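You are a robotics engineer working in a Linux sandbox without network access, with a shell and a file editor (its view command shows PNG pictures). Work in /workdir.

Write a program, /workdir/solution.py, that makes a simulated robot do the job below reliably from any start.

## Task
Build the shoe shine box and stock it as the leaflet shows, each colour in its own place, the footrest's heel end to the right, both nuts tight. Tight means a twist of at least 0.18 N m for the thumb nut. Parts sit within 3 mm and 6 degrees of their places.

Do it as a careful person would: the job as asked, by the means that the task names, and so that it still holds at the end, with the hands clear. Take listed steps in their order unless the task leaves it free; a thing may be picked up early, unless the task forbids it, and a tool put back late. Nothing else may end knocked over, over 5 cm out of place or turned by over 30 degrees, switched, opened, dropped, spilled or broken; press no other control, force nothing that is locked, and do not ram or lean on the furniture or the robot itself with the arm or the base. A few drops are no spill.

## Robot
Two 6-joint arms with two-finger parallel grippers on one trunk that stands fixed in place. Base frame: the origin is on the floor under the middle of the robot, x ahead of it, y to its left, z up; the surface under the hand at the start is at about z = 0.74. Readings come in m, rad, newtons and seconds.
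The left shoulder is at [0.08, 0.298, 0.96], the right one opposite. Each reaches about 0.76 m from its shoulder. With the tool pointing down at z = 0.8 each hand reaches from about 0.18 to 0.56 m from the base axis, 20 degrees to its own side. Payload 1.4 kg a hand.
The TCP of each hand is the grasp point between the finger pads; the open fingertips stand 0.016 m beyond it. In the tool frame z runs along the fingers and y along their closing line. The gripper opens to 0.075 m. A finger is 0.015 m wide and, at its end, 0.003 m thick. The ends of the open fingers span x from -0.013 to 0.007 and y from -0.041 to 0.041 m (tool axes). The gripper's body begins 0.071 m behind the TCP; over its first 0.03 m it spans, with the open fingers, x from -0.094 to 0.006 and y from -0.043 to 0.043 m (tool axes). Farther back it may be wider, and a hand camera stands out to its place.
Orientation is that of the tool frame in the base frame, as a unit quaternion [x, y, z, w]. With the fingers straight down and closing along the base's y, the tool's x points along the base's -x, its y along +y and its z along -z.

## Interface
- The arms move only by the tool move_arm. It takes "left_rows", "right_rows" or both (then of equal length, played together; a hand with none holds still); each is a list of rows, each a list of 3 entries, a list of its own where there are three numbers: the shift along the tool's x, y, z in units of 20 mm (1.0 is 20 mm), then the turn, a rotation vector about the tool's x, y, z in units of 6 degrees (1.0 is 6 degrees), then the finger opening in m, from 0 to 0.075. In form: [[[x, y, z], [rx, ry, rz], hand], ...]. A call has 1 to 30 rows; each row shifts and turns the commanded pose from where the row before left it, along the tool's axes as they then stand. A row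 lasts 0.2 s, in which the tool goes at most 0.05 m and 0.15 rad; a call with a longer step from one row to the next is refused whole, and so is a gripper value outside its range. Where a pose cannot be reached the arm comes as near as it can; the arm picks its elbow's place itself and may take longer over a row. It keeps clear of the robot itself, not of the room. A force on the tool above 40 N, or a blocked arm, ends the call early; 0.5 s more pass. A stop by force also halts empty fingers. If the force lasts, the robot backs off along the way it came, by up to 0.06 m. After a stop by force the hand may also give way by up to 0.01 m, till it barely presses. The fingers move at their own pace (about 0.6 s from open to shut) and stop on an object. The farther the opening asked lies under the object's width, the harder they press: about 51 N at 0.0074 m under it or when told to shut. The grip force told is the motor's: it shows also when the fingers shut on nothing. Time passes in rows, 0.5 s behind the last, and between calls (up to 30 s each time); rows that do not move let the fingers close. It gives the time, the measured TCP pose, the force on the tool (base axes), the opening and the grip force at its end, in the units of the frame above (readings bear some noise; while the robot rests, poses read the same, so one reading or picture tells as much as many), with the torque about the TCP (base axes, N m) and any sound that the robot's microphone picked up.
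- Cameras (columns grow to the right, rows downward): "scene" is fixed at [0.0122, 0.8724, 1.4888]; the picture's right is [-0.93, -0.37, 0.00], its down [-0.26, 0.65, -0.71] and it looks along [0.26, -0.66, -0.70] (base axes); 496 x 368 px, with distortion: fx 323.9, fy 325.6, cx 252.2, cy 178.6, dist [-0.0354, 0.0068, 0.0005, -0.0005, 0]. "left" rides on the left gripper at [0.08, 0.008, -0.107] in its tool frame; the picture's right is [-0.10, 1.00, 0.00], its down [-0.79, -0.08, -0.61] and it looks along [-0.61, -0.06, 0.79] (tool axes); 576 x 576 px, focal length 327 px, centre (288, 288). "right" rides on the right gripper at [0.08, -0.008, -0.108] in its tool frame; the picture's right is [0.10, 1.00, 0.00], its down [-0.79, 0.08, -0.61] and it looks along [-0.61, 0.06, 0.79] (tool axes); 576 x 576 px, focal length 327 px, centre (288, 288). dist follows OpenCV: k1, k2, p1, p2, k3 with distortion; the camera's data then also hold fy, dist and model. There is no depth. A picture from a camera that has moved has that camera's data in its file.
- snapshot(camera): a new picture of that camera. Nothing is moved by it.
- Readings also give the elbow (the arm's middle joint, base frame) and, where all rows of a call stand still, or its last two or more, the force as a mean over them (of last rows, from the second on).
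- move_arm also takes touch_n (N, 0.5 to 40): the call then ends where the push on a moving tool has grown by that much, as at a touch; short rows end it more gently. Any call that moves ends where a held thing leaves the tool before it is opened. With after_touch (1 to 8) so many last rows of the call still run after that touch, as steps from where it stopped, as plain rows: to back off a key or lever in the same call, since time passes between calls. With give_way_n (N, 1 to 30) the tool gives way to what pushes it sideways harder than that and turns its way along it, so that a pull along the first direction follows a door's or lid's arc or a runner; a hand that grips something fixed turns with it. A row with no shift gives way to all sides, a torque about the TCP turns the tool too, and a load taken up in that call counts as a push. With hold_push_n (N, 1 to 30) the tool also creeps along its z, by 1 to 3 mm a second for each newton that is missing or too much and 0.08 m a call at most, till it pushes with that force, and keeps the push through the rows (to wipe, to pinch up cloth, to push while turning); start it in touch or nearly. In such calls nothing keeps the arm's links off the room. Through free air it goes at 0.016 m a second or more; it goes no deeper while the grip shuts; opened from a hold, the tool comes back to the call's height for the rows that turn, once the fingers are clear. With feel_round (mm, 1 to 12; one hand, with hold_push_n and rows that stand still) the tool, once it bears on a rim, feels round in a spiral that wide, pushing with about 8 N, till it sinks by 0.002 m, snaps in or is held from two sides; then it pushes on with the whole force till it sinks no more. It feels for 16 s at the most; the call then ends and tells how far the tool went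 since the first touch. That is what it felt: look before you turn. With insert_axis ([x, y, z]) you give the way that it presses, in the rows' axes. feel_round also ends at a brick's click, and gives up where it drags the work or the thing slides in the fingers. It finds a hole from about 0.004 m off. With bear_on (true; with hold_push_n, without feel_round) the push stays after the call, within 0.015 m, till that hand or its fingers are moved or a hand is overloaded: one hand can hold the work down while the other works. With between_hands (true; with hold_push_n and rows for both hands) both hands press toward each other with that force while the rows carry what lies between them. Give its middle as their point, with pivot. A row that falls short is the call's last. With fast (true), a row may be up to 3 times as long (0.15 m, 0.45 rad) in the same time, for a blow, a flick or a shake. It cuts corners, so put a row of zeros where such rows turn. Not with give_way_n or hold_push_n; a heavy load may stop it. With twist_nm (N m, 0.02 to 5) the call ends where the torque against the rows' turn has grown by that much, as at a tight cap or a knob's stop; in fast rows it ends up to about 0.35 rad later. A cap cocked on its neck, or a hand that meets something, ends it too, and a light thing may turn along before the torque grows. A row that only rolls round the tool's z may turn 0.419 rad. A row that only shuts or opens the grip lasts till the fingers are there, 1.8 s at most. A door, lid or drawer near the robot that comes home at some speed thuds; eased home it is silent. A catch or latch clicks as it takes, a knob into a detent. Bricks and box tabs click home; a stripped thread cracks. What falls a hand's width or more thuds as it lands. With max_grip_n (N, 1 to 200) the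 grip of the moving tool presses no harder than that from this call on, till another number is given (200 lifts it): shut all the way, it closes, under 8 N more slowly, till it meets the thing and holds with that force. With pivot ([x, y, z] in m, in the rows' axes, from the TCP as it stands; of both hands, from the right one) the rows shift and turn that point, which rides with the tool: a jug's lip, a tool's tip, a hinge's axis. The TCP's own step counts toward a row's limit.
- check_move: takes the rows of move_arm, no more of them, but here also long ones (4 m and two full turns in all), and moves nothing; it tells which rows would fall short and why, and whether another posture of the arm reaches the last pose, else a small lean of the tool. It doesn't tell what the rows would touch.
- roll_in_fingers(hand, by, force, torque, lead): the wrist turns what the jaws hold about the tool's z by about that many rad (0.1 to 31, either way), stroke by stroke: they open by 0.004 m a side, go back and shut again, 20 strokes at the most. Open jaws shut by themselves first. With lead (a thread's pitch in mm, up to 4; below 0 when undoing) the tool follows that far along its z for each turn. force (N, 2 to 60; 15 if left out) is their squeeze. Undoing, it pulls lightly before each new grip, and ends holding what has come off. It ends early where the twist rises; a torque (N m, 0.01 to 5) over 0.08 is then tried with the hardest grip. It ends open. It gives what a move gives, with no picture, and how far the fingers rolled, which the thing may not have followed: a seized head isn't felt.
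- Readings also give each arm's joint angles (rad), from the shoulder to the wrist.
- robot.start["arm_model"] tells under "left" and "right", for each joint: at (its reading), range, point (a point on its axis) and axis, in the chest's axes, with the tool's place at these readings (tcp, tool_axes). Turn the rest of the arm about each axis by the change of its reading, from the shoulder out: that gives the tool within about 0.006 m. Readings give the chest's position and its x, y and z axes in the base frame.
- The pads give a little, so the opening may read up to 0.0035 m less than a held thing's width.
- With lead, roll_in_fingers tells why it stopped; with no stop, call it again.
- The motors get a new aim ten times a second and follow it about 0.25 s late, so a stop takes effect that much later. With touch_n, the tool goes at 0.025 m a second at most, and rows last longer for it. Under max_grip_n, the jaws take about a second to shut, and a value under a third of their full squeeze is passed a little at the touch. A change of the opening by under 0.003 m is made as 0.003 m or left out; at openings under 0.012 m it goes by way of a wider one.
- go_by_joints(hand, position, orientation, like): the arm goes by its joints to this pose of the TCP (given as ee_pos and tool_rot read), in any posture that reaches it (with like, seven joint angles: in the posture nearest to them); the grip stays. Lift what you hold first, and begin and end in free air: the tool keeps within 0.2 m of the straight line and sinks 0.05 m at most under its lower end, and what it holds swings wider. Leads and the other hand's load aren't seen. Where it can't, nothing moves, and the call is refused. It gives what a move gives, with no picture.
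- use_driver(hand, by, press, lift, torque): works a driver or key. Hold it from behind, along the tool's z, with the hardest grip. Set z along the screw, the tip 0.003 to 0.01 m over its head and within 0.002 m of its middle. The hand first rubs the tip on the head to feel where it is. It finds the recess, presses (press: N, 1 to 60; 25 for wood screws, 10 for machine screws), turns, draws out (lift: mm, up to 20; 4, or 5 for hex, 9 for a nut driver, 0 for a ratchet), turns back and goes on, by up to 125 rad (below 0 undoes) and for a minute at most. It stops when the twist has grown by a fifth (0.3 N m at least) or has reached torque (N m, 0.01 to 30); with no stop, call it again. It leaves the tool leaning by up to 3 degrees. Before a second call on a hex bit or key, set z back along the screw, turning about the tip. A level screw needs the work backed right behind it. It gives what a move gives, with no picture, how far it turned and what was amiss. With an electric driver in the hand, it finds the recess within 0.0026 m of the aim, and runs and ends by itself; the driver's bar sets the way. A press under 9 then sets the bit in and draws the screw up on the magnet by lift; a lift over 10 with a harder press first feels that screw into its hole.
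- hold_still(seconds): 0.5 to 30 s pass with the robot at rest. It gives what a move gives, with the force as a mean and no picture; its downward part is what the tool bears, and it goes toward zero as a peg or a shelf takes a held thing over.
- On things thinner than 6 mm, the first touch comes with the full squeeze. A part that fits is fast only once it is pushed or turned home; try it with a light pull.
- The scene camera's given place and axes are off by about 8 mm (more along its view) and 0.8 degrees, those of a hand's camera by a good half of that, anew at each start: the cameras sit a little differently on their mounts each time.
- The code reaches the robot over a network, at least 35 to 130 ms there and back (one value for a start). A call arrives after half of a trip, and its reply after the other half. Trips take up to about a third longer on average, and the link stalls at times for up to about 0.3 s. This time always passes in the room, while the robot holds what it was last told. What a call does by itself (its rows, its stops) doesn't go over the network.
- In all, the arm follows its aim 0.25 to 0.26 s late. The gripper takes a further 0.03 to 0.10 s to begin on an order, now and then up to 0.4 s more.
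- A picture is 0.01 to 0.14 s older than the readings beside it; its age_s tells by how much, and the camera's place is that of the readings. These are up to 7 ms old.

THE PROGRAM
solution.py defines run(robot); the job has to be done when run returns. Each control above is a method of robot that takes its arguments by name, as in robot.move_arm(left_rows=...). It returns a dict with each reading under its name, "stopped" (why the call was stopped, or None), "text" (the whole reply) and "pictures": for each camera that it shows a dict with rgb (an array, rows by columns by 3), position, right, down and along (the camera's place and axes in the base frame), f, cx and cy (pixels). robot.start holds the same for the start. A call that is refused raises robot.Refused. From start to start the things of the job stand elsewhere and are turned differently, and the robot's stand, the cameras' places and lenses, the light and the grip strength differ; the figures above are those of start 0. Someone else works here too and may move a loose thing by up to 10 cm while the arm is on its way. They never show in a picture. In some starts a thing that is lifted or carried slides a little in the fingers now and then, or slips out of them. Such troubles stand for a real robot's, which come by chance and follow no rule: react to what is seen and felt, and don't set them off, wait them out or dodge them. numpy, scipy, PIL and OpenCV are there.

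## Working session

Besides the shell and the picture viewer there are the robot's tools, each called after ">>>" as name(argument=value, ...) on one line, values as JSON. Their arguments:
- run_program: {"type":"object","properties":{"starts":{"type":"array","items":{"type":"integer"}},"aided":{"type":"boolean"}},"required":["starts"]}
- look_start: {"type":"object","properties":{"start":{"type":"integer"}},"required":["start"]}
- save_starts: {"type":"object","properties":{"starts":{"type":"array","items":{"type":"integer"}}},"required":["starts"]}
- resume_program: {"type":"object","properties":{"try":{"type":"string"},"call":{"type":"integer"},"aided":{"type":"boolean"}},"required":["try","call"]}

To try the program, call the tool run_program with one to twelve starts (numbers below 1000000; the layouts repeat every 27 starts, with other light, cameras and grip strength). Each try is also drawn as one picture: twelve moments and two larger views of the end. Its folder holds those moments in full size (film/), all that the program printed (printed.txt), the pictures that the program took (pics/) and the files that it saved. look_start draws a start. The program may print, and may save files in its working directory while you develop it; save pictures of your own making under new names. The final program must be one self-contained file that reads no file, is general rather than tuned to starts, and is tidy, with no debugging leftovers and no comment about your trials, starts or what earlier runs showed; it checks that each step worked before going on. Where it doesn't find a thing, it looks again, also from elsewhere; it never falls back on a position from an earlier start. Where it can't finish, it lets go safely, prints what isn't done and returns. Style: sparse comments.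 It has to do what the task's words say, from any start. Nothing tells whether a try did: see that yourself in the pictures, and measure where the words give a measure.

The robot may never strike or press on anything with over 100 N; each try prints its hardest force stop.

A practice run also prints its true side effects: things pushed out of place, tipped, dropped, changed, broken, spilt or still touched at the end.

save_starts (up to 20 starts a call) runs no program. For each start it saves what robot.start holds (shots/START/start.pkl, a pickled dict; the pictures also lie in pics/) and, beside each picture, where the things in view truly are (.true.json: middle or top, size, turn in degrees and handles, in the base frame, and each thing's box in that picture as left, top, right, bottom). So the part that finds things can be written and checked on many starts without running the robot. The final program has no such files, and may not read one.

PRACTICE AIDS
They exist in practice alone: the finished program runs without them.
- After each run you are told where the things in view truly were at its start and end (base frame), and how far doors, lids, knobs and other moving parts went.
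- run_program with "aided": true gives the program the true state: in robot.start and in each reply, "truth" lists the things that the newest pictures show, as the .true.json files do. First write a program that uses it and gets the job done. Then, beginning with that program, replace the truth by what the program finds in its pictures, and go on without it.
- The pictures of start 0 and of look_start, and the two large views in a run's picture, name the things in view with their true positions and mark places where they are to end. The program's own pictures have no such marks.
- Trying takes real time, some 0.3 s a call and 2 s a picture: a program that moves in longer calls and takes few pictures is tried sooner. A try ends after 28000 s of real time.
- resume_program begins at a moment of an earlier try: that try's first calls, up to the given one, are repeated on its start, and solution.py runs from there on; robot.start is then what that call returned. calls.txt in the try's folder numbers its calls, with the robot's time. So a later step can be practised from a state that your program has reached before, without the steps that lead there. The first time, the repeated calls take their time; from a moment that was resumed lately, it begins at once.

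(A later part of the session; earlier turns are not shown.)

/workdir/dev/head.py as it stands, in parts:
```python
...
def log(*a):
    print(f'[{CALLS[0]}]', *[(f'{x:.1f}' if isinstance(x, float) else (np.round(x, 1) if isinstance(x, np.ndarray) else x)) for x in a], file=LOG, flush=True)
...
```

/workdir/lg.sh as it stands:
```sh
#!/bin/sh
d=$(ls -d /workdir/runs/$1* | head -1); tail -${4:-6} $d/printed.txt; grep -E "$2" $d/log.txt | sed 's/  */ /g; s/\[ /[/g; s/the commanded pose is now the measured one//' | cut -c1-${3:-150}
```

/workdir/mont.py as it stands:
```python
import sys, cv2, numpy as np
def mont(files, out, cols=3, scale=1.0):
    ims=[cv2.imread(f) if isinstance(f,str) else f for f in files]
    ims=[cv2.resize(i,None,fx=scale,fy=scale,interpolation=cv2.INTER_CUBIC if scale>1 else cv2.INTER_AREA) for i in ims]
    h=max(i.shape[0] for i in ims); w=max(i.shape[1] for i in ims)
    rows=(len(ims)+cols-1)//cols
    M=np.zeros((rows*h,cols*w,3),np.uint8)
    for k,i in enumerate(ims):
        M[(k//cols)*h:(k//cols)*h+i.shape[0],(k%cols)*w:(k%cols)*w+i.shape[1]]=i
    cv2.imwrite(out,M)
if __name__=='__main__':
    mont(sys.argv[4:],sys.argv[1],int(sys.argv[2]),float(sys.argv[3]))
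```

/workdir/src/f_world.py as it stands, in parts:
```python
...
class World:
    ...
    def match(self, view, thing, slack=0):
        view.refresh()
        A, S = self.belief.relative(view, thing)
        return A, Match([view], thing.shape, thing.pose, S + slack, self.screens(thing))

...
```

```bash
cd /workdir && ./lg.sh 028_start62 "TROUBLE|PLAN|in hand|REFIT|own|low|tried|wriggled|seen|down|RESULT|taken" 135 0 | head -90
```

```text
[40] find brown brush 0.59 q 0.74 n 341 tint 0.91 m 0.71 [425.9 -443. 742.8] [0. 0. 1.] -10.1
[40] find brown jar 0.31 q 0.64 n 485 tint 0.66 m 0.45 [372.9 -236.6 745.2] [0. -0. 1.] -8.4
[40] find brown jar 0.25 q 0.46 n 446 tint 0.60 m 0.13 [737.6 -24. 740.5] [-0.1 -0. 1. ] -8.4
[40] find brown jar 0.24 q 0.48 n 453 tint 0.48 m 0.13 [743.6 73.2 746.2] [0. 0. 1.] -8.4
[40] find brown jar 0.24 q 0.44 n 339 tint 0.67 m 0.12 [736.3 -228.6 747.1] [-0.1 -0. 1. ] -8.4
[40] find brown jar 0.24 q 0.42 n 468 tint 0.52 m 0.11 [731.5 -109.8 745.7] [0. 0. 1.] -8.4
[53] PLAN long divider 2.0 left [-1.9 0. 22.8] 5.0 14.0 (0, 0) False False
[59] in hand [-0.1 -0.2 -0.1 1.9 11.1 -0.9]
[63] own [-1.9 2.4 35.9 -3.8 -0.3 5.1]
[66] low [-1.8 2.4 35.6 -3.9 -0. 6.4]
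[72] tried [-0.1 0.1 29.1 -14.4 -2.4 -0.7] [0.1 -0.1 1.3]
[73] wriggled [4.6 5. 25.6 15.2 -19. -2.2] [3.6 -3.3 1.6]
[74] down [6.4 5.2 14.8 24.5 -26. -2.4] [-1.2 1.5 7.9]
[75] down [5.9 6. 13.1 25.3 -28.8 -0.1] [-1.7 1.6 9.7]
[77] seen [6.3 7.5 15.6 25.2 -86.6 -5.6]
[81] own [-0.2 0.4 37.3 3.3 -6.3 0. ]
[84] low [-0.2 0.6 37.2 3.9 -6.7 0.3]
[91] tried [0. -0.4 26.1 -1.5 -7.2 -0.3] [-5.9 5.4 -0.8]
[92] wriggled [1.8 0.1 21. -0.9 -6. -0.1] [0.7 0.1 0.6]
[93] down [3. 1.5 14.2 7.5 -14.2 -0.1] [0.4 -0.6 6.1]
[94] down [3.1 1.6 12. 11. -16.9 -0.3] [-1.4 0.9 13.4]
[96] seen [4.5 1.4 14.5 8.7 -69.1 -8. ]
[100] own [0.7 -0.1 31.6 -3.4 -0.5 -3.7]
[103] low [0.8 -0.4 31.1 -3.7 0.2 -4.6]
[109] tried [-1.4 -0.4 24.4 -8.3 8.9 -3.4] [-0.7 2.1 -1.4]
[110] wriggled [0.6 -0.9 20.8 -2.9 0.4 -1.2] [1.4 -1.7 -0.9]
[111] down [2.1 0.4 12.7 4.8 -9.5 -5.1] [-0.9 0.5 5. ]
[112] down [1.8 0.3 10.8 6.6 -12.9 -4.4] [-3. 2.3 11.2]
[114] seen [4.2 1.2 13.9 8.2 -63.8 -8.2]
[118] own [1.1 -0. 37.5 1.2 -5.5 0.5]
[121] low [1.4 -0.3 37.2 0.8 -5.4 -0.3]
[123] tried [-0.6 0.9 26.8 -4.6 4.6 -1.5] [4.2 -3.5 -0.3]
[124] wriggled [1.3 0.2 20.6 3. -7.1 -1.7] [-0.8 0. -0.1]
[125] down [2.1 0.8 12.5 6.8 -13.1 0.4] [-3.3 2.7 4.8]
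[126] down [2.3 0.6 11. 11.4 -15.1 1.4] [0.8 -2.6 11.8]
[128] seen [4.1 2.7 13.9 14.9 -64. -1.7]
[132] own [-2. -5.1 36. -1.9 0.1 -3.1]
[135] low [-1. -5.8 36. -1.7 -0. -5.3]
[146] tried [-1.8 1.5 25.2 2.8 15.4 2.5] [-0.3 0. -1.2]
[147] wriggled [-0.7 -0.3 20.9 0.1 -0.5 -4.7] [-2.3 1.7 0.3]
[148] down [-0.2 -0.1 -1.5 -0.2 0. -2.2] [-2.5 1.9 -0.7]
[150] seen [-0.2 0.1 0.3 -0.6 8. 0.7]
[155] RESULT long divider [-4. -11.8 -5.6 35.4 26.2 32.5]
[155] PLAN long divider 2.0 left [-1. 0. 28.9] 5.0 7.0 (0, 0) False False
[162] in hand [2.2 -0.4 -0.1 2.8 -6.1 -0.1]
[166] own [-0.4 0.3 32.6 -8.9 6.7 0.2]
[169] low [-0.5 0.4 32.5 -9. 6.8 1.6]
[178] tried [-1.7 -0.8 29.3 -12.8 10. 1.6] [1. -0.1 -0.4]
[179] wriggled [2.5 2.3 25.1 6.9 -9.1 -0.3] [-1.1 1.2 -0.2]
[180] down [2.6 3.2 13.7 11.2 -14.5 -0.1] [-1.2 0.7 6. ]
[181] down [2.6 2.4 12. 17.4 -16. -0.8] [-5.5 3.5 9.8]
[183] seen [4.5 5.2 14.5 18. -80.7 -7.1]
[187] own [-0.4 -4.1 39.6 4.1 -11.3 -2.7]
[190] low [-0.7 -4. 39.3 4.6 -9.1 -2.7]
[201] tried [-2.2 -0.3 30. -9.6 8.8 0.3] [0.7 -1.2 4.4]
[202] wriggled [-1.6 1.5 28.2 8.5 5. 5.9] [-3.8 3.3 -1.6]
[204] seen [-1. -1.6 28.6 6.9 23. 9. ]
[208] own [-3.4 -1.5 31.5 -3.3 2.9 2.9]
[211] low [-4. -1.3 31.5 -3.9 3.5 2. ]
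[222] tried [-2.8 -1. 30.5 -6.6 2.5 5.7] [1.8 -1.5 1.5]
[223] wriggled [-1.5 1. 25.7 7.1 5.5 4.4] [-0.8 1. 0.2]
[224] down [-1.1 0.2 -0.9 3.4 8.6 0.3] [3.3 -2.9 2.4]
[226] seen [-0.1 0.1 -0.3 1.6 8.7 -4.2]
[231] RESULT long divider [-1.4 -5.1 -10.6 36.5 -26.2 -39.4]
[231] PLAN long divider 1.8 left [-1. 0. 28.9] 5.0 7.0 (0, 0) False False
[237] REFIT long divider q 0.77 -> 0.93 [-0.3 -3.8 6.5 58. -1.7 -4.1]
[237] in hand [-5.8 -0.5 -6.2 -0.9 44.3 1.1]
[241] own [0.3 1.6 35.1 -4.2 4. 0.1]
[244] low [0.3 1.5 35.3 -5.1 2.9 0.5]
[247] tried [2.4 2. 32.1 -9.3 1.8 -1.3] [-1.8 0.4 1.5]
[248] wriggled [2.7 2.2 27.2 4.6 -9. 1.6] [-3.4 3.2 0.2]
[249] down [5.3 6.1 12.7 22.1 -21.7 -1.7] [1.1 0.1 6. ]
[250] down [5.7 5.9 11.2 23.8 -22.8 -1.5] [0.2 -1. 9.9]
[252] seen [5.7 6.7 13.4 18.1 -65.4 -7.2]
[256] own [0.4 0.9 39.1 2.1 -8.1 -0. ]
[259] low [0.3 0.9 39.1 2.1 -8.2 0.1]
[270] tried [-2.8 -0.4 28.9 -8.3 9. -1.3] [-3.6 2.7 -0.4]
[271] wriggled [-0.2 -0.2 21.7 -1.6 0.8 -1.1] [0.8 -0.1 0.6]
[272] down [0.5 -0.2 12. 0.2 -8.3 -0.4] [-1.9 2.4 4.3]
[273] down [0.8 -0.3 10.4 1.5 -7.1 -1.7] [-1.9 1.8 11.8]
[275] seen [1.6 0.5 12.7 2.1 -54.1 -5. ]
[279] own [-0.5 -0.6 36.8 -0.6 0.1 1. ]
[282] low [-0.3 -0.7 36.6 -0.4 0.3 2.8]
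[285] tried [0.1 -0.3 26.6 -8.5 4.2 -3.2] [-3.4 2.4 -0.8]
[286] wriggled [1. 1. 26.5 1.9 -7. -0.1] [-4.4 4.2 0.9]
[287] down [2.4 1.8 11.4 9.8 -11.4 0.2] [-4.9 5. 2.4]
[288] down [3.1 1.4 9.8 13.3 -13.6 -1.5] [-3.6 -0.1 12.6]
[290] seen [3.7 3.4 12.6 17.2 -44.5 -2.7]
[294] own [0.3 -0.4 32.7 -1. -4.8 -3.9]
[297] low [-0.3 -0.6 32.2 -2.7 -3.4 -4.9]
```

```bash
cd /workdir && ./lg.sh 028_start62 "^\[(15[0-5]|22[6-9]|23[01])\] (track|REFIT|RESULT|seen|  said)" 170 0; ./lg.sh 028_start62 "^\[(8[4-9]|9[0-6])\] " 150 0 | grep -v glide; cat vp.py
```

```text
[150] track left box q 0.88 n 248 s 4 [0.9 -0.3 0.8 0.7 -5.7 0.1]
[150] track left long divider q 0.85 n 86 s 2 [0.1 -0.4 1.5 8.3 -1.4 2.7]
[150] seen [-0.2 0.1 0.3 -0.6 8. 0.7]
[153] track left box q 0.53 n 306 s 54 [-3.6 1. -0.5 2.1 4. -0.2]
[153] track left long divider q 0.79 n 154 s 7 [-3.8 1.1 -0.3 23.6 -1.8 2.5]
[155] track left box q 0.30 n 700 s 11 [0.4 2.5 -0.8 3.1 1.2 1.3]
[155] track left parts tray q 0.70 n 219 s 11 [-1.4 -0.2 -1.9 -3.2 2.6 2. ]
[155] track left long divider q 0.80 n 172 s 19 [-12.2 2.7 -2.9 -7.2 -36.4 25.4]
[155] RESULT long divider [-4. -11.8 -5.6 35.4 26.2 32.5]
[226] track left box q 0.88 n 257 s 4 [0.5 1.4 -0. 1.5 -2.4 1.7]
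[226] track left long divider q 0.83 n 86 s 0 [-0. 0.3 -0. 1.7 1.5 -2.6]
[226] seen [-0.1 0.1 -0.3 1.6 8.7 -4.2]
[229] track left box q 0.90 n 336 s 37 [3.2 -0.4 0.5 -1.6 -5.5 -0.5]
[229] track left long divider q 0.84 n 161 s 0 [0.2 0.1 0.1 2.4 5. 0. ]
[231] track left box q 0.31 n 708 s 17 [-0.4 2.9 -1. 5.4 1.8 0.1]
[231] track left parts tray q 0.72 n 217 s 10 [-1.4 -0.3 -1.8 -2. 3.2 0.7]
[231] track left long divider q 0.78 n 168 s 18 [-4.4 1.4 -11.6 -42.3 -36.9 -41. ]
[231] RESULT long divider [-1.4 -5.1 -10.6 36.5 -26.2 -39.4]
[84] low [-0.2 0.6 37.2 3.9 -6.7 0.3]
[84] inch [-1.5 -1.1 0. ] 6.2 [-6.8 -2.7 0. ]
[85] inch [0. 1. 0.1] 6.7 [3.3 -3.2 0. ]
[86] inch [-0.5 0. 0.1] 4.4 [-0. -2.1 0. ]
[87] inch [-0.5 0.1 0.1] 3.8 [-0. -2.4 0. ]
[88] inch [-0.5 -0.3 0.1] 2.4 [-1.9 -0. 0. ]
[89] inch [-0.2 0.5 0.1] 2.4 [0. -2.4 0. ]
[90] inch [-0.1 0.4 0.1] 2.4 [0. -0. 0.]
[91] tried [0. -0.4 26.1 -1.5 -7.2 -0.3] [-5.9 5.4 -0.8]
[92] wriggled [1.8 0.1 21. -0.9 -6. -0.1] [0.7 0.1 0.6]
[93] down [3. 1.5 14.2 7.5 -14.2 -0.1] [0.4 -0.6 6.1]
[94] down [3.1 1.6 12. 11. -16.9 -0.3] [-1.4 0.9 13.4]
[96] track left box q 0.90 n 321 s 2 [-0.7 0.5 -0.7 2.3 -0.1 1. ]
[96] track left long divider q 0.84 n 85 s 5 [-0.1 -1.1 -0.9 -51.8 3.2 -5.9]
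[96] seen [4.5 1.4 14.5 8.7 -69.1 -8. ]
import sys,glob,cv2,re,numpy as np
from mont import mont
d=sorted(glob.glob('/workdir/runs/'+sys.argv[1]+'*'))[0];fs=sorted((f for f in glob.glob(d+'/pics/*.png') if 'scene' not in f),key=lambda f:int(f.split('/')[-1].split('_')[0]))
calls=[int(l.split()[0]) for l in open(d+'/calls.txt') if 'snapshot' in l]
fs=fs[len(fs)-len(calls):] if len(fs)>=len(calls) else fs; calls=calls[len(calls)-len(fs):]
ims=[]
for a in sys.argv[4:]:
    k=min((i for i,c in enumerate(calls) if c>=int(a)),default=len(calls)-1)
    im=np.ascontiguousarray(cv2.imread(fs[k])[:400][::-1,::-1]); cv2.putText(im,str(calls[k]),(5,390),0,0.8,(0,0,255),2); ims.append(im)
mont(ims,'/workdir/tmp/a.png',int(sys.argv[2]),float(sys.argv[3]))
```

```bash
cd /workdir && for s in 73 76 78; do echo == $s; ./lg.sh 028_start$s "TROUBLE|PLAN|in hand|REFIT| low |seen|RESULT|tak|gripped" 135 0 | sed -n '/PLAN short/,/PLAN.*brush/p' | head -42; done
```

```text
== 73
[86] PLAN short divider 1.8 left [12.1 0. 30.5] 5.0 21.0 (5, 0) False False
[90] gripped 4.1 57.3 [-0.9 0.6 0.4 2.5 0.2 -1.3]
[92] in hand [-1. 0.7 -1.1 27.6 25. -8.1]
[98] REFIT short divider q 0.70 -> 0.84 [2.4 0.7 -3.8 28.8 -26.1 -7.8]
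[99] low [-0.4 2.1 34.4 29. 32.8 -9.7]
[106] seen [-0.1 1.1 -1.3 48. -1.9 11.6]
[111] RESULT short divider [1.1 1.7 0.4 4.3 -45.6 1.6]
[111] PLAN short divider 1.9 left [-29. 0. 30.9] 5.0 7.0 (0, 0) False False
[115] gripped 4.1 56.8 [-1.7 -0. -0.1 1. 2.3 -3.8]
[117] in hand [-1.5 0.1 0.3 -2.3 -3.6 -10.3]
[119] REFIT short divider q 0.66 -> 0.85 [7.7 -0.8 -2. -29.6 -447.2 -6.3]
[119] TROUBLE fitting the short divider the short divider cannot be put in as it is held
[122] PLAN short divider 2.3 left [-20.4 -0.6 46.2] 4.1 18.8 (0, 0) [260. 0. 740.] False
[129] PLAN short divider 2.1 right [-15. 0. 24.] 5.0 0.0 (0, 0) False False
[134] gripped 4.3 56.5 [-0.9 -0.5 1.1 -0.7 -0.6 -2.1]
[136] in hand [0.2 0. 2. -13.5 20.6 0.7]
[138] REFIT short divider q 0.46 -> 0.92 [2.3 2.4 -21.6 30.6 -37.2 -0.1]
[138] TROUBLE fitting the short divider the short divider cannot be put in as it is held
[141] PLAN short divider 2.3 right [-15.1 0.7 47.6] 4.3 2.8 (0, 0) [540. -160. 740.] False
[148] PLAN short divider 2.1 right [-15. 0. 24.] 5.0 0.0 (0, 0) False False
[153] gripped 4.3 56.8 [2.2 0.5 3.4 -0.5 -7.9 2.9]
[155] in hand [-0.3 0.1 3.3 2.7 29.9 2.8]
[157] REFIT short divider q 0.56 -> 0.92 [2.5 3.2 -18.2 50.9 -48.2 -5.4]
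[162] low [-5.7 -5.1 37.8 -0.3 4. 15. ]
[178] seen [-1.9 -4.3 2.4 -73.5 33.2 -11.2]
[180] REFIT short divider q 0.76 -> 0.89 [1.7 0.1 -3.2 4.9 199.4 -0.4]
[185] low [3.8 4.6 34.2 -6.2 -4.7 -8.3]
[195] seen [-2.5 5. -1.5 12.8 20.5 -10.5]
[199] REFIT short divider q 0.60 -> 0.78 [3.7 0.3 4. 12.8 344.9 -2.2]
[202] low [-1.2 3.8 40.2 -359.3 8.1 -2.4]
[211] REFIT short divider q 0.68 -> 0.85 [-2.1 2.2 0.8 51.9 405.1 -9.1]
[211] seen [-1.9 4.4 17.7 -363.3 32.8 5.7]
[215] REFIT short divider q 0.60 -> 0.82 [-3.2 0.3 -8.2 12.4 162.5 -1.1]
[218] low [-0.8 -2.7 35.8 -155.4 1.5 3.2]
[226] REFIT short divider q 0.37 -> 0.61 [0.1 -6.3 -36.9 17.3 67.6 -42.2]
[226] seen [6.2 7. 6.5 -36.7 14. -56. ]
[228] REFIT short divider q 0.47 -> 0.72 [-14.9 -0.9 -3.1 -36. 216. -5.9]
[233] low [0.8 -2.3 33.5 -2.5 -3.4 -2.1]
[248] TROUBLE fitting the short divider the right arm was stopped: it fell short
[251] PLAN short divider 2.2 right [34.6 -1.9 62.5] 4.3 82.6 (0, 0) [441.5 144.5 916.3] True
[253] REFIT short divider q 0.29 -> 0.51 [12.4 -7.9 -23.4 -163.3 -34.4 -74.5]
[255] TROUBLE fitting the short divider the short divider is not where it should be held
== 76
[77] PLAN short divider 1.9 left [14. 0. 30.9] 5.0 7.0 (5, 0) False False
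[81] gripped 4.0 60.0 [-0.1 1.1 0.5 3.5 0.9 -2.1]
[83] in hand [0.1 0.2 1.1 2. -0.4 -3.6]
[90] low [-0.2 -0.4 36.6 -1.5 1.2 -0.4]
[98] seen [0.8 0.8 30.5 -2. -3.1 -5.8]
[105] low [-0.8 -0.3 35.3 0.9 2.2 -0.2]
[119] seen [2.1 3.8 30.6 17.7 -14.8 -0.1]
[126] low [-0.6 -1. 32.9 -6.4 1.7 -0.8]
[141] seen [0.1 0. 0.8 -0.8 -3.2 0.5]
[146] RESULT short divider [1.4 1. 0.3 2. -46.2 1.3]
[146] PLAN upright 2.1 left [0. 0. 88.] 16.0 0.0 (0, 0) [320. 500. 740.] False
[150] gripped 15.2 59.8 [-0. -0.5 -1.6 -4.2 3.5 -0.9]
[152] in hand [-0.7 0.1 -1.6 -6.5 -9. -5.5]
[159] PLAN short divider 1.9 left [16.9 0. 30.8] 5.0 14.0 (0, 0) [240. 40. 740.] False
[163] gripped 4.2 59.8 [-1.4 0.5 -0.7 -5.1 5.3 3.4]
[165] in hand [-0.8 0.3 -0.6 15.8 -35.8 6.6]
[167] REFIT short divider q 0.71 -> 0.90 [-2.7 -0.4 -20.6 -26.8 32.2 8.2]
[172] PLAN short divider 2.1 left [15. 0. 24.] 5.0 0.0 (0, 0) False False
[176] gripped 0.0 44.3 [-2. 0.6 -0.1 2.9 -0.7 -0.9]
[179] TROUBLE fitting the short divider the short divider was missed
[189] PLAN none
[189] PLAN none
[189] TROUBLE fitting the short divider the short divider cannot be reached
[199] PLAN none
[199] PLAN none
[199] TROUBLE fitting the short divider the short divider cannot be reached
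[209] PLAN none
[209] PLAN none
[209] TROUBLE fitting the short divider the short divider cannot be reached
[219] PLAN none
[219] PLAN none
[219] TROUBLE fitting the short divider the short divider cannot be reached
[229] PLAN none
[229] PLAN none
[229] TROUBLE fitting the short divider the short divider cannot be reached
[239] PLAN none
[239] PLAN none
[239] TROUBLE fitting the short divider the short divider cannot be reached
[249] PLAN none
[249] PLAN none
[249] TROUBLE fitting the short divider the short divider cannot be reached
[259] PLAN none
== 78
[80] PLAN short divider 1.9 left [-28. 0. 31.] 5.0 0.0 (0, 0) False False
[84] gripped 4.3 51.2 [-0.4 0.4 -0.2 -2.3 0.9 -1.6]
[86] in hand [-0.1 -0. -0.4 2.2 10.4 -8.5]
[88] REFIT short divider q 0.77 -> 0.95 [13.9 -0.3 11.2 -33.3 -445.7 15.8]
[88] TROUBLE fitting the short divider the short divider cannot be put in as it is held
[90] PLAN short divider 2.3 left [-29.4 -0. 36. ] 4.3 24.9 (0, 0) [540. 140. 740.] False
[97] PLAN short divider 2.1 left [15. 0. 24.] 5.0 0.0 (0, 0) False False
[101] gripped 0.0 36.6 [-1.5 -0.1 1.8 2.8 -1.2 -2.3]
[104] TROUBLE fitting the short divider the short divider was missed
[114] PLAN short divider 2.1 left [15. 0. 24.] 5.0 0.0 (0, 0) False False
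[119] gripped 4.3 51.0 [0.5 -0.4 2.8 -0.1 -0.7 0.8]
[121] in hand [-0.9 0. 2.7 0.7 -2.2 -1.2]
[128] low [-1.6 -1.8 36.8 -1.9 3.8 5.1]
[135] seen [-0.2 -0.7 0.7 -9.9 3. 1. ]
[140] RESULT short divider [1. 0.6 0.3 2.1 -43.7 2.4]
[140] PLAN short divider 1.8 left [15. 0. 24.] 5.0 0.0 (5, 0) False False
[144] gripped 4.3 50.9 [-1.6 1.2 -0.9 3.3 3.4 -0.8]
[146] in hand [-1.7 0.2 -2.1 6.3 -3. -1.1]
[153] low [0.7 0.5 34.2 3.3 2.2 2.9]
[160] seen [0.1 -0.5 1. -9. 5.2 2.6]
[165] RESULT short divider [1.4 -0.4 0.3 -0.2 -41. 1.6]
[165] PLAN black brush 1.6 right [-3.8 0. 49.6] 48.0 28.0 (0, 0) False False
```

```bash
cd /workdir && cat > dev/stats.py <<'E'
import sys,glob,re,collections
A=collections.defaultdict(list)
for d in sorted(sum((glob.glob(f'/workdir/runs/{r}*') for r in sys.argv[1:]),[])):
    name=None;n=0
    for l in open(d+'/log.txt'):
        if m:=re.match(r'\[\d+\] PLAN ([a-z ]+) -?[\d.]+ (left|right)',l):
            if n: A[name].append(f'{n}x')
            name=m[1] if 'divider' in m[1] else m[1].split()[-1]; n=0
        if '] seen ' in l: n+=1
        if '] RESULT' in l: A[name].append(str(n)); n=0
for k,v in A.items(): print(k,' '.join(v))
E
python3 dev/stats.py 028
```

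```text
long divider 1 1 1 5 3 4 2x 1 1 3x 1 1 1 1 1 1 1 1
short divider 3 1 1 1 1 1 1 1 1 1 1 1 3 1 1 1 1 4x 1 1 1 1 3 1 1
brush 1 1 1 1x 2 1 1 1 1 1 1 1 1 1 1 1 1 1 1 1 1 1 1 2 1 5x 1 1 1 1x 1 2 1 1 1
carton 1 1 1 1 1 1 1x 1 1 1 1 5x 1 1 1 1 1 1 1 1 1
flask 1 1 1 1 1 1 1
jar 1 1 1 1 1 1 1 1 1 1 1 1 1 1 1 1 1 1 1 1 1 1 1 1 1 1 1 1
dauber 1 1 1 1 3 1 1 1 2 1 3 2 1 1 1
upright 1 1 1 1 1 1 1 1 1 1 1 2 1 1 1
footrest 1 5x 1 2 1 1 1 1
nut 1 5 1 1 1 5x 4x 1 1 5x 3 1 5x 1 2 1 1 1
```

```bash
cd /workdir && export OMP_NUM_THREADS=1 && python3 vp.py 028_start73 3 0.9 117 119 121 136 138 143 155 157 159; grep -h REFIT runs/028*/log.txt | sed 's/  */ /g; s/\[ /[/g' | awk '{print}' | wc -l; for s in 54 59 60 62 65 67 71 74 75 76 78; do echo == $s; ./lg.sh 028_start$s REFIT 110 0 | head -9; done
```

```text
128
== 54
[62] REFIT long divider q 0.70 -> 0.88 [1.2 -0.2 0.1 -6.6 -53.6 4.6]
[82] REFIT long divider q 0.79 -> 0.91 [2.9 -2.7 -2.4 -26.9 -137.6 -2.3]
[92] REFIT short divider q 0.79 -> 0.92 [10.9 -1.7 17.1 -46.4 -403.2 -18.7]
[94] REFIT short divider q 0.25 -> 0.85 [-11.5 1.8 -16.6 53.1 417.7 18. ]
[105] REFIT short divider q 0.82 -> 0.97 [6.5 0.1 1.6 -40.2 -402.7 26.8]
[111] REFIT short divider q 0.31 -> 0.81 [-3.7 0.1 1.5 39.9 337. -18.3]
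[127] REFIT short divider q 0.83 -> 0.99 [6.1 0.2 1.7 -37.5 -395. 27.5]
[133] REFIT short divider q 0.37 -> 0.83 [-3.5 0. 2.1 36.1 331.8 -24. ]
== 59
[82] REFIT long divider q 0.66 -> 0.80 [1.1 -0.4 0.3 -5.3 -66.6 3.9]
[151] REFIT black brush q 0.46 -> 0.69 [-0.3 5.2 2.1 236.1 -4.9 -2.2]
[166] REFIT black brush q 0.60 -> 0.78 [-1.5 5.4 -4.4 17.4 44.2 15.5]
[172] REFIT black brush q 0.69 -> 0.89 [-0.8 -3.9 3.2 -81.4 25.3 9.1]
[357] REFIT green carton q 0.67 -> 0.82 [-0.3 0.9 -1.4 -15.7 4.7 1.4]
[709] REFIT nut q 0.00 -> 0.65 [7.7 -7.8 -12.8 -99.1 -98.9 0.5]
[723] REFIT nut q 0.42 -> 0.93 [-4.5 4.4 13.1 120.4 120.2 -1.3]
[729] REFIT nut q 0.00 -> 0.62 [-1.9 2. -10.7 -6.5 -15.9 0.2]
[740] REFIT nut q 0.51 -> 0.94 [0.9 -0.8 11.5 7.4 19.8 -0.4]
== 60
[62] REFIT long divider q 0.65 -> 0.77 [0.9 -0.3 0.7 1.4 -56.9 6.3]
[90] REFIT short divider q 0.68 -> 0.94 [-1.3 -4.5 -6.6 -211.8 21.1 3.7]
[140] REFIT short divider q 0.74 -> 0.88 [0.2 -0.3 -10.9 6.7 17.8 -0.2]
[142] REFIT short divider q 0.27 -> 0.86 [0.1 0.6 13.1 11.2 -34.2 -12.1]
[275] REFIT blue carton q 0.63 -> 0.77 [0.1 1. -2.4 -38.4 -3.8 -3.2]
[329] REFIT green carton q 0.65 -> 0.84 [-0.3 2.1 1.1 15.6 3. 5. ]
== 62
[237] REFIT long divider q 0.77 -> 0.93 [-0.3 -3.8 6.5 58. -1.7 -4.1]
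[323] REFIT long divider q 0.73 -> 0.88 [-0.1 4.9 9.1 -0. 0.9 0. ]
== 65
[63] REFIT long divider q 0.61 -> 0.74 [1.2 -0.6 -0.5 -6.6 -52.8 9. ]
[73] REFIT long divider q 0.70 -> 0.88 [-0.9 0.6 1. -0.3 47.3 -6.9]
[78] REFIT long divider q 0.76 -> 0.90 [1.2 -0.6 0. -14. -64.9 5.3]
[309] REFIT blue carton q 0.26 -> 0.52 [-1.7 -21.7 -16.6 -369.3 18.5 3. ]
[322] REFIT blue carton q 0.23 -> 0.62 [0.3 -1.9 -9.7 -70.1 -15.5 -0.4]
[324] REFIT blue carton q 0.16 -> 0.72 [-0.9 -3.3 -7.4 -54.5 0.9 6.3]
[370] REFIT blue carton q 0.39 -> 0.54 [0.2 0.3 -3.1 -18. -5.5 -1.1]
== 67
[87] REFIT long divider q 0.73 -> 0.87 [2.4 -0.1 0.1 -6.5 -109.3 -0.4]
[125] REFIT short divider q 0.61 -> 0.84 [14.6 2.6 -32.7 71.1 -493.4 -18.6]
[190] REFIT short divider q 0.60 -> 0.78 [-3.3 -0.1 -0.2 27.6 21. 1.8]
[194] REFIT short divider q 0.33 -> 0.76 [7.7 0.1 -1.3 -38.4 -78.2 -4.5]
[218] REFIT short divider q 0.63 -> 0.80 [-3.3 -0.1 0.7 30.6 21.2 0.8]
[222] REFIT short divider q 0.27 -> 0.78 [8.2 -0.5 -1.8 -43.9 -72.5 6.3]
[245] REFIT short divider q 0.62 -> 0.81 [6.2 0.8 -11.1 -32.2 -46.6 -9.4]
[247] REFIT short divider q 0.49 -> 0.93 [-0.5 -1.3 11.8 -30.3 6.6 1.8]
[260] REFIT short divider q 0.63 -> 0.96 [4.8 1.8 -15. -10.5 -126.8 -23.5]
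== 71
[83] REFIT long divider q 0.67 -> 0.86 [1.6 -0.5 0.4 -2.8 -91.3 -0.3]
[119] REFIT short divider q 0.74 -> 0.94 [6.6 -1.2 -10.7 -18.2 -190.1 9.1]
[123] REFIT short divider q 0.36 -> 0.81 [-3.9 1. 12.7 29.9 174. -4.8]
[227] REFIT blue carton q 0.41 -> 0.75 [6.4 1.3 -7.9 -4.6 -119.3 -11.8]
[339] REFIT brown jar q 0.62 -> 0.81 [1. -0.8 -5.2 -6.6 -7.3 -0.2]
[501] REFIT blue carton q 0.43 -> 0.76 [-0.1 -1.2 -4.8 -62.5 -5.4 -1.6]
[531] REFIT blue carton q 0.70 -> 0.94 [1.8 -10.9 -14. -336.3 -42.9 4. ]
[552] REFIT blue carton q 0.31 -> 0.87 [0.5 5.2 16.1 337.4 29.7 -3.7]
[561] REFIT blue carton q 0.69 -> 0.90 [-1.5 4.8 -1.4 7.3 -1.9 -1.5]
== 74
[192] REFIT brown brush q 0.65 -> 0.83 [-0.7 0.6 -0. -6. 2.2 5. ]
[293] REFIT blue carton q 0.56 -> 0.79 [0.3 -1.8 -2.6 -26.8 -4.4 0.6]
[331] REFIT flask q 0.49 -> 0.85 [0.2 -1.7 -3.7 -31.4 -4.8 -1.1]
[362] REFIT green carton q 0.47 -> 0.84 [-1. -0.5 -6. -45.5 62.7 2.3]
[384] REFIT green carton q 0.70 -> 0.86 [1.6 -4.8 -0.6 4.7 -15.3 -0.2]
[767] REFIT nut q 0.00 -> 0.69 [0.5 -0.3 4.7 208.9 293.9 0.8]
[773] REFIT nut q 0.54 -> 0.95 [0.2 -0.2 -4.6 -207.5 -288.9 -1.6]
== 75
[148] REFIT black brush q 0.63 -> 0.79 [-9.2 1.3 -1.4 -10.8 -16.1 -11.3]
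[154] REFIT black brush q 0.49 -> 0.88 [2.6 0.2 -2.8 8.2 -74.3 4.9]
[227] REFIT black brush q 0.67 -> 0.89 [-0.1 -0.3 -2.1 1.7 6.1 -4. ]
[387] REFIT green carton q 0.38 -> 0.81 [-0.2 1.7 -5.4 23.6 5.8 -5.1]
[502] REFIT black dauber q 0.34 -> 0.75 [10.9 -4.6 -15.9 -121.9 -358.9 27.9]
[504] REFIT black dauber q 0.49 -> 0.76 [-11.2 3.4 12. 130.6 349.6 65.8]
[508] REFIT black dauber q 0.61 -> 0.87 [3.7 -2.9 8.6 -17.5 3.9 1.6]
[554] REFIT black dauber q 0.42 -> 0.85 [12.7 -5.1 -18.9 -15.6 -58.3 6.8]
[573] REFIT black dauber q 0.33 -> 0.85 [-4. 4. 13.1 15.4 -30.7 3.7]
== 76
[77] REFIT long divider q 0.71 -> 0.92 [1.8 -0.6 0.2 -13.5 -96.7 -2.9]
[167] REFIT short divider q 0.71 -> 0.90 [-2.7 -0.4 -20.6 -26.8 32.2 8.2]
== 78
[64] REFIT long divider q 0.66 -> 0.79 [0.7 -1.1 0.4 -1.6 -50.6 5.7]
[88] REFIT short divider q 0.77 -> 0.95 [13.9 -0.3 11.2 -33.3 -445.7 15.8]
[321] REFIT blue carton q 0.63 -> 0.84 [-0.3 0.1 -4. -106.5 -0.2 3.4]
```

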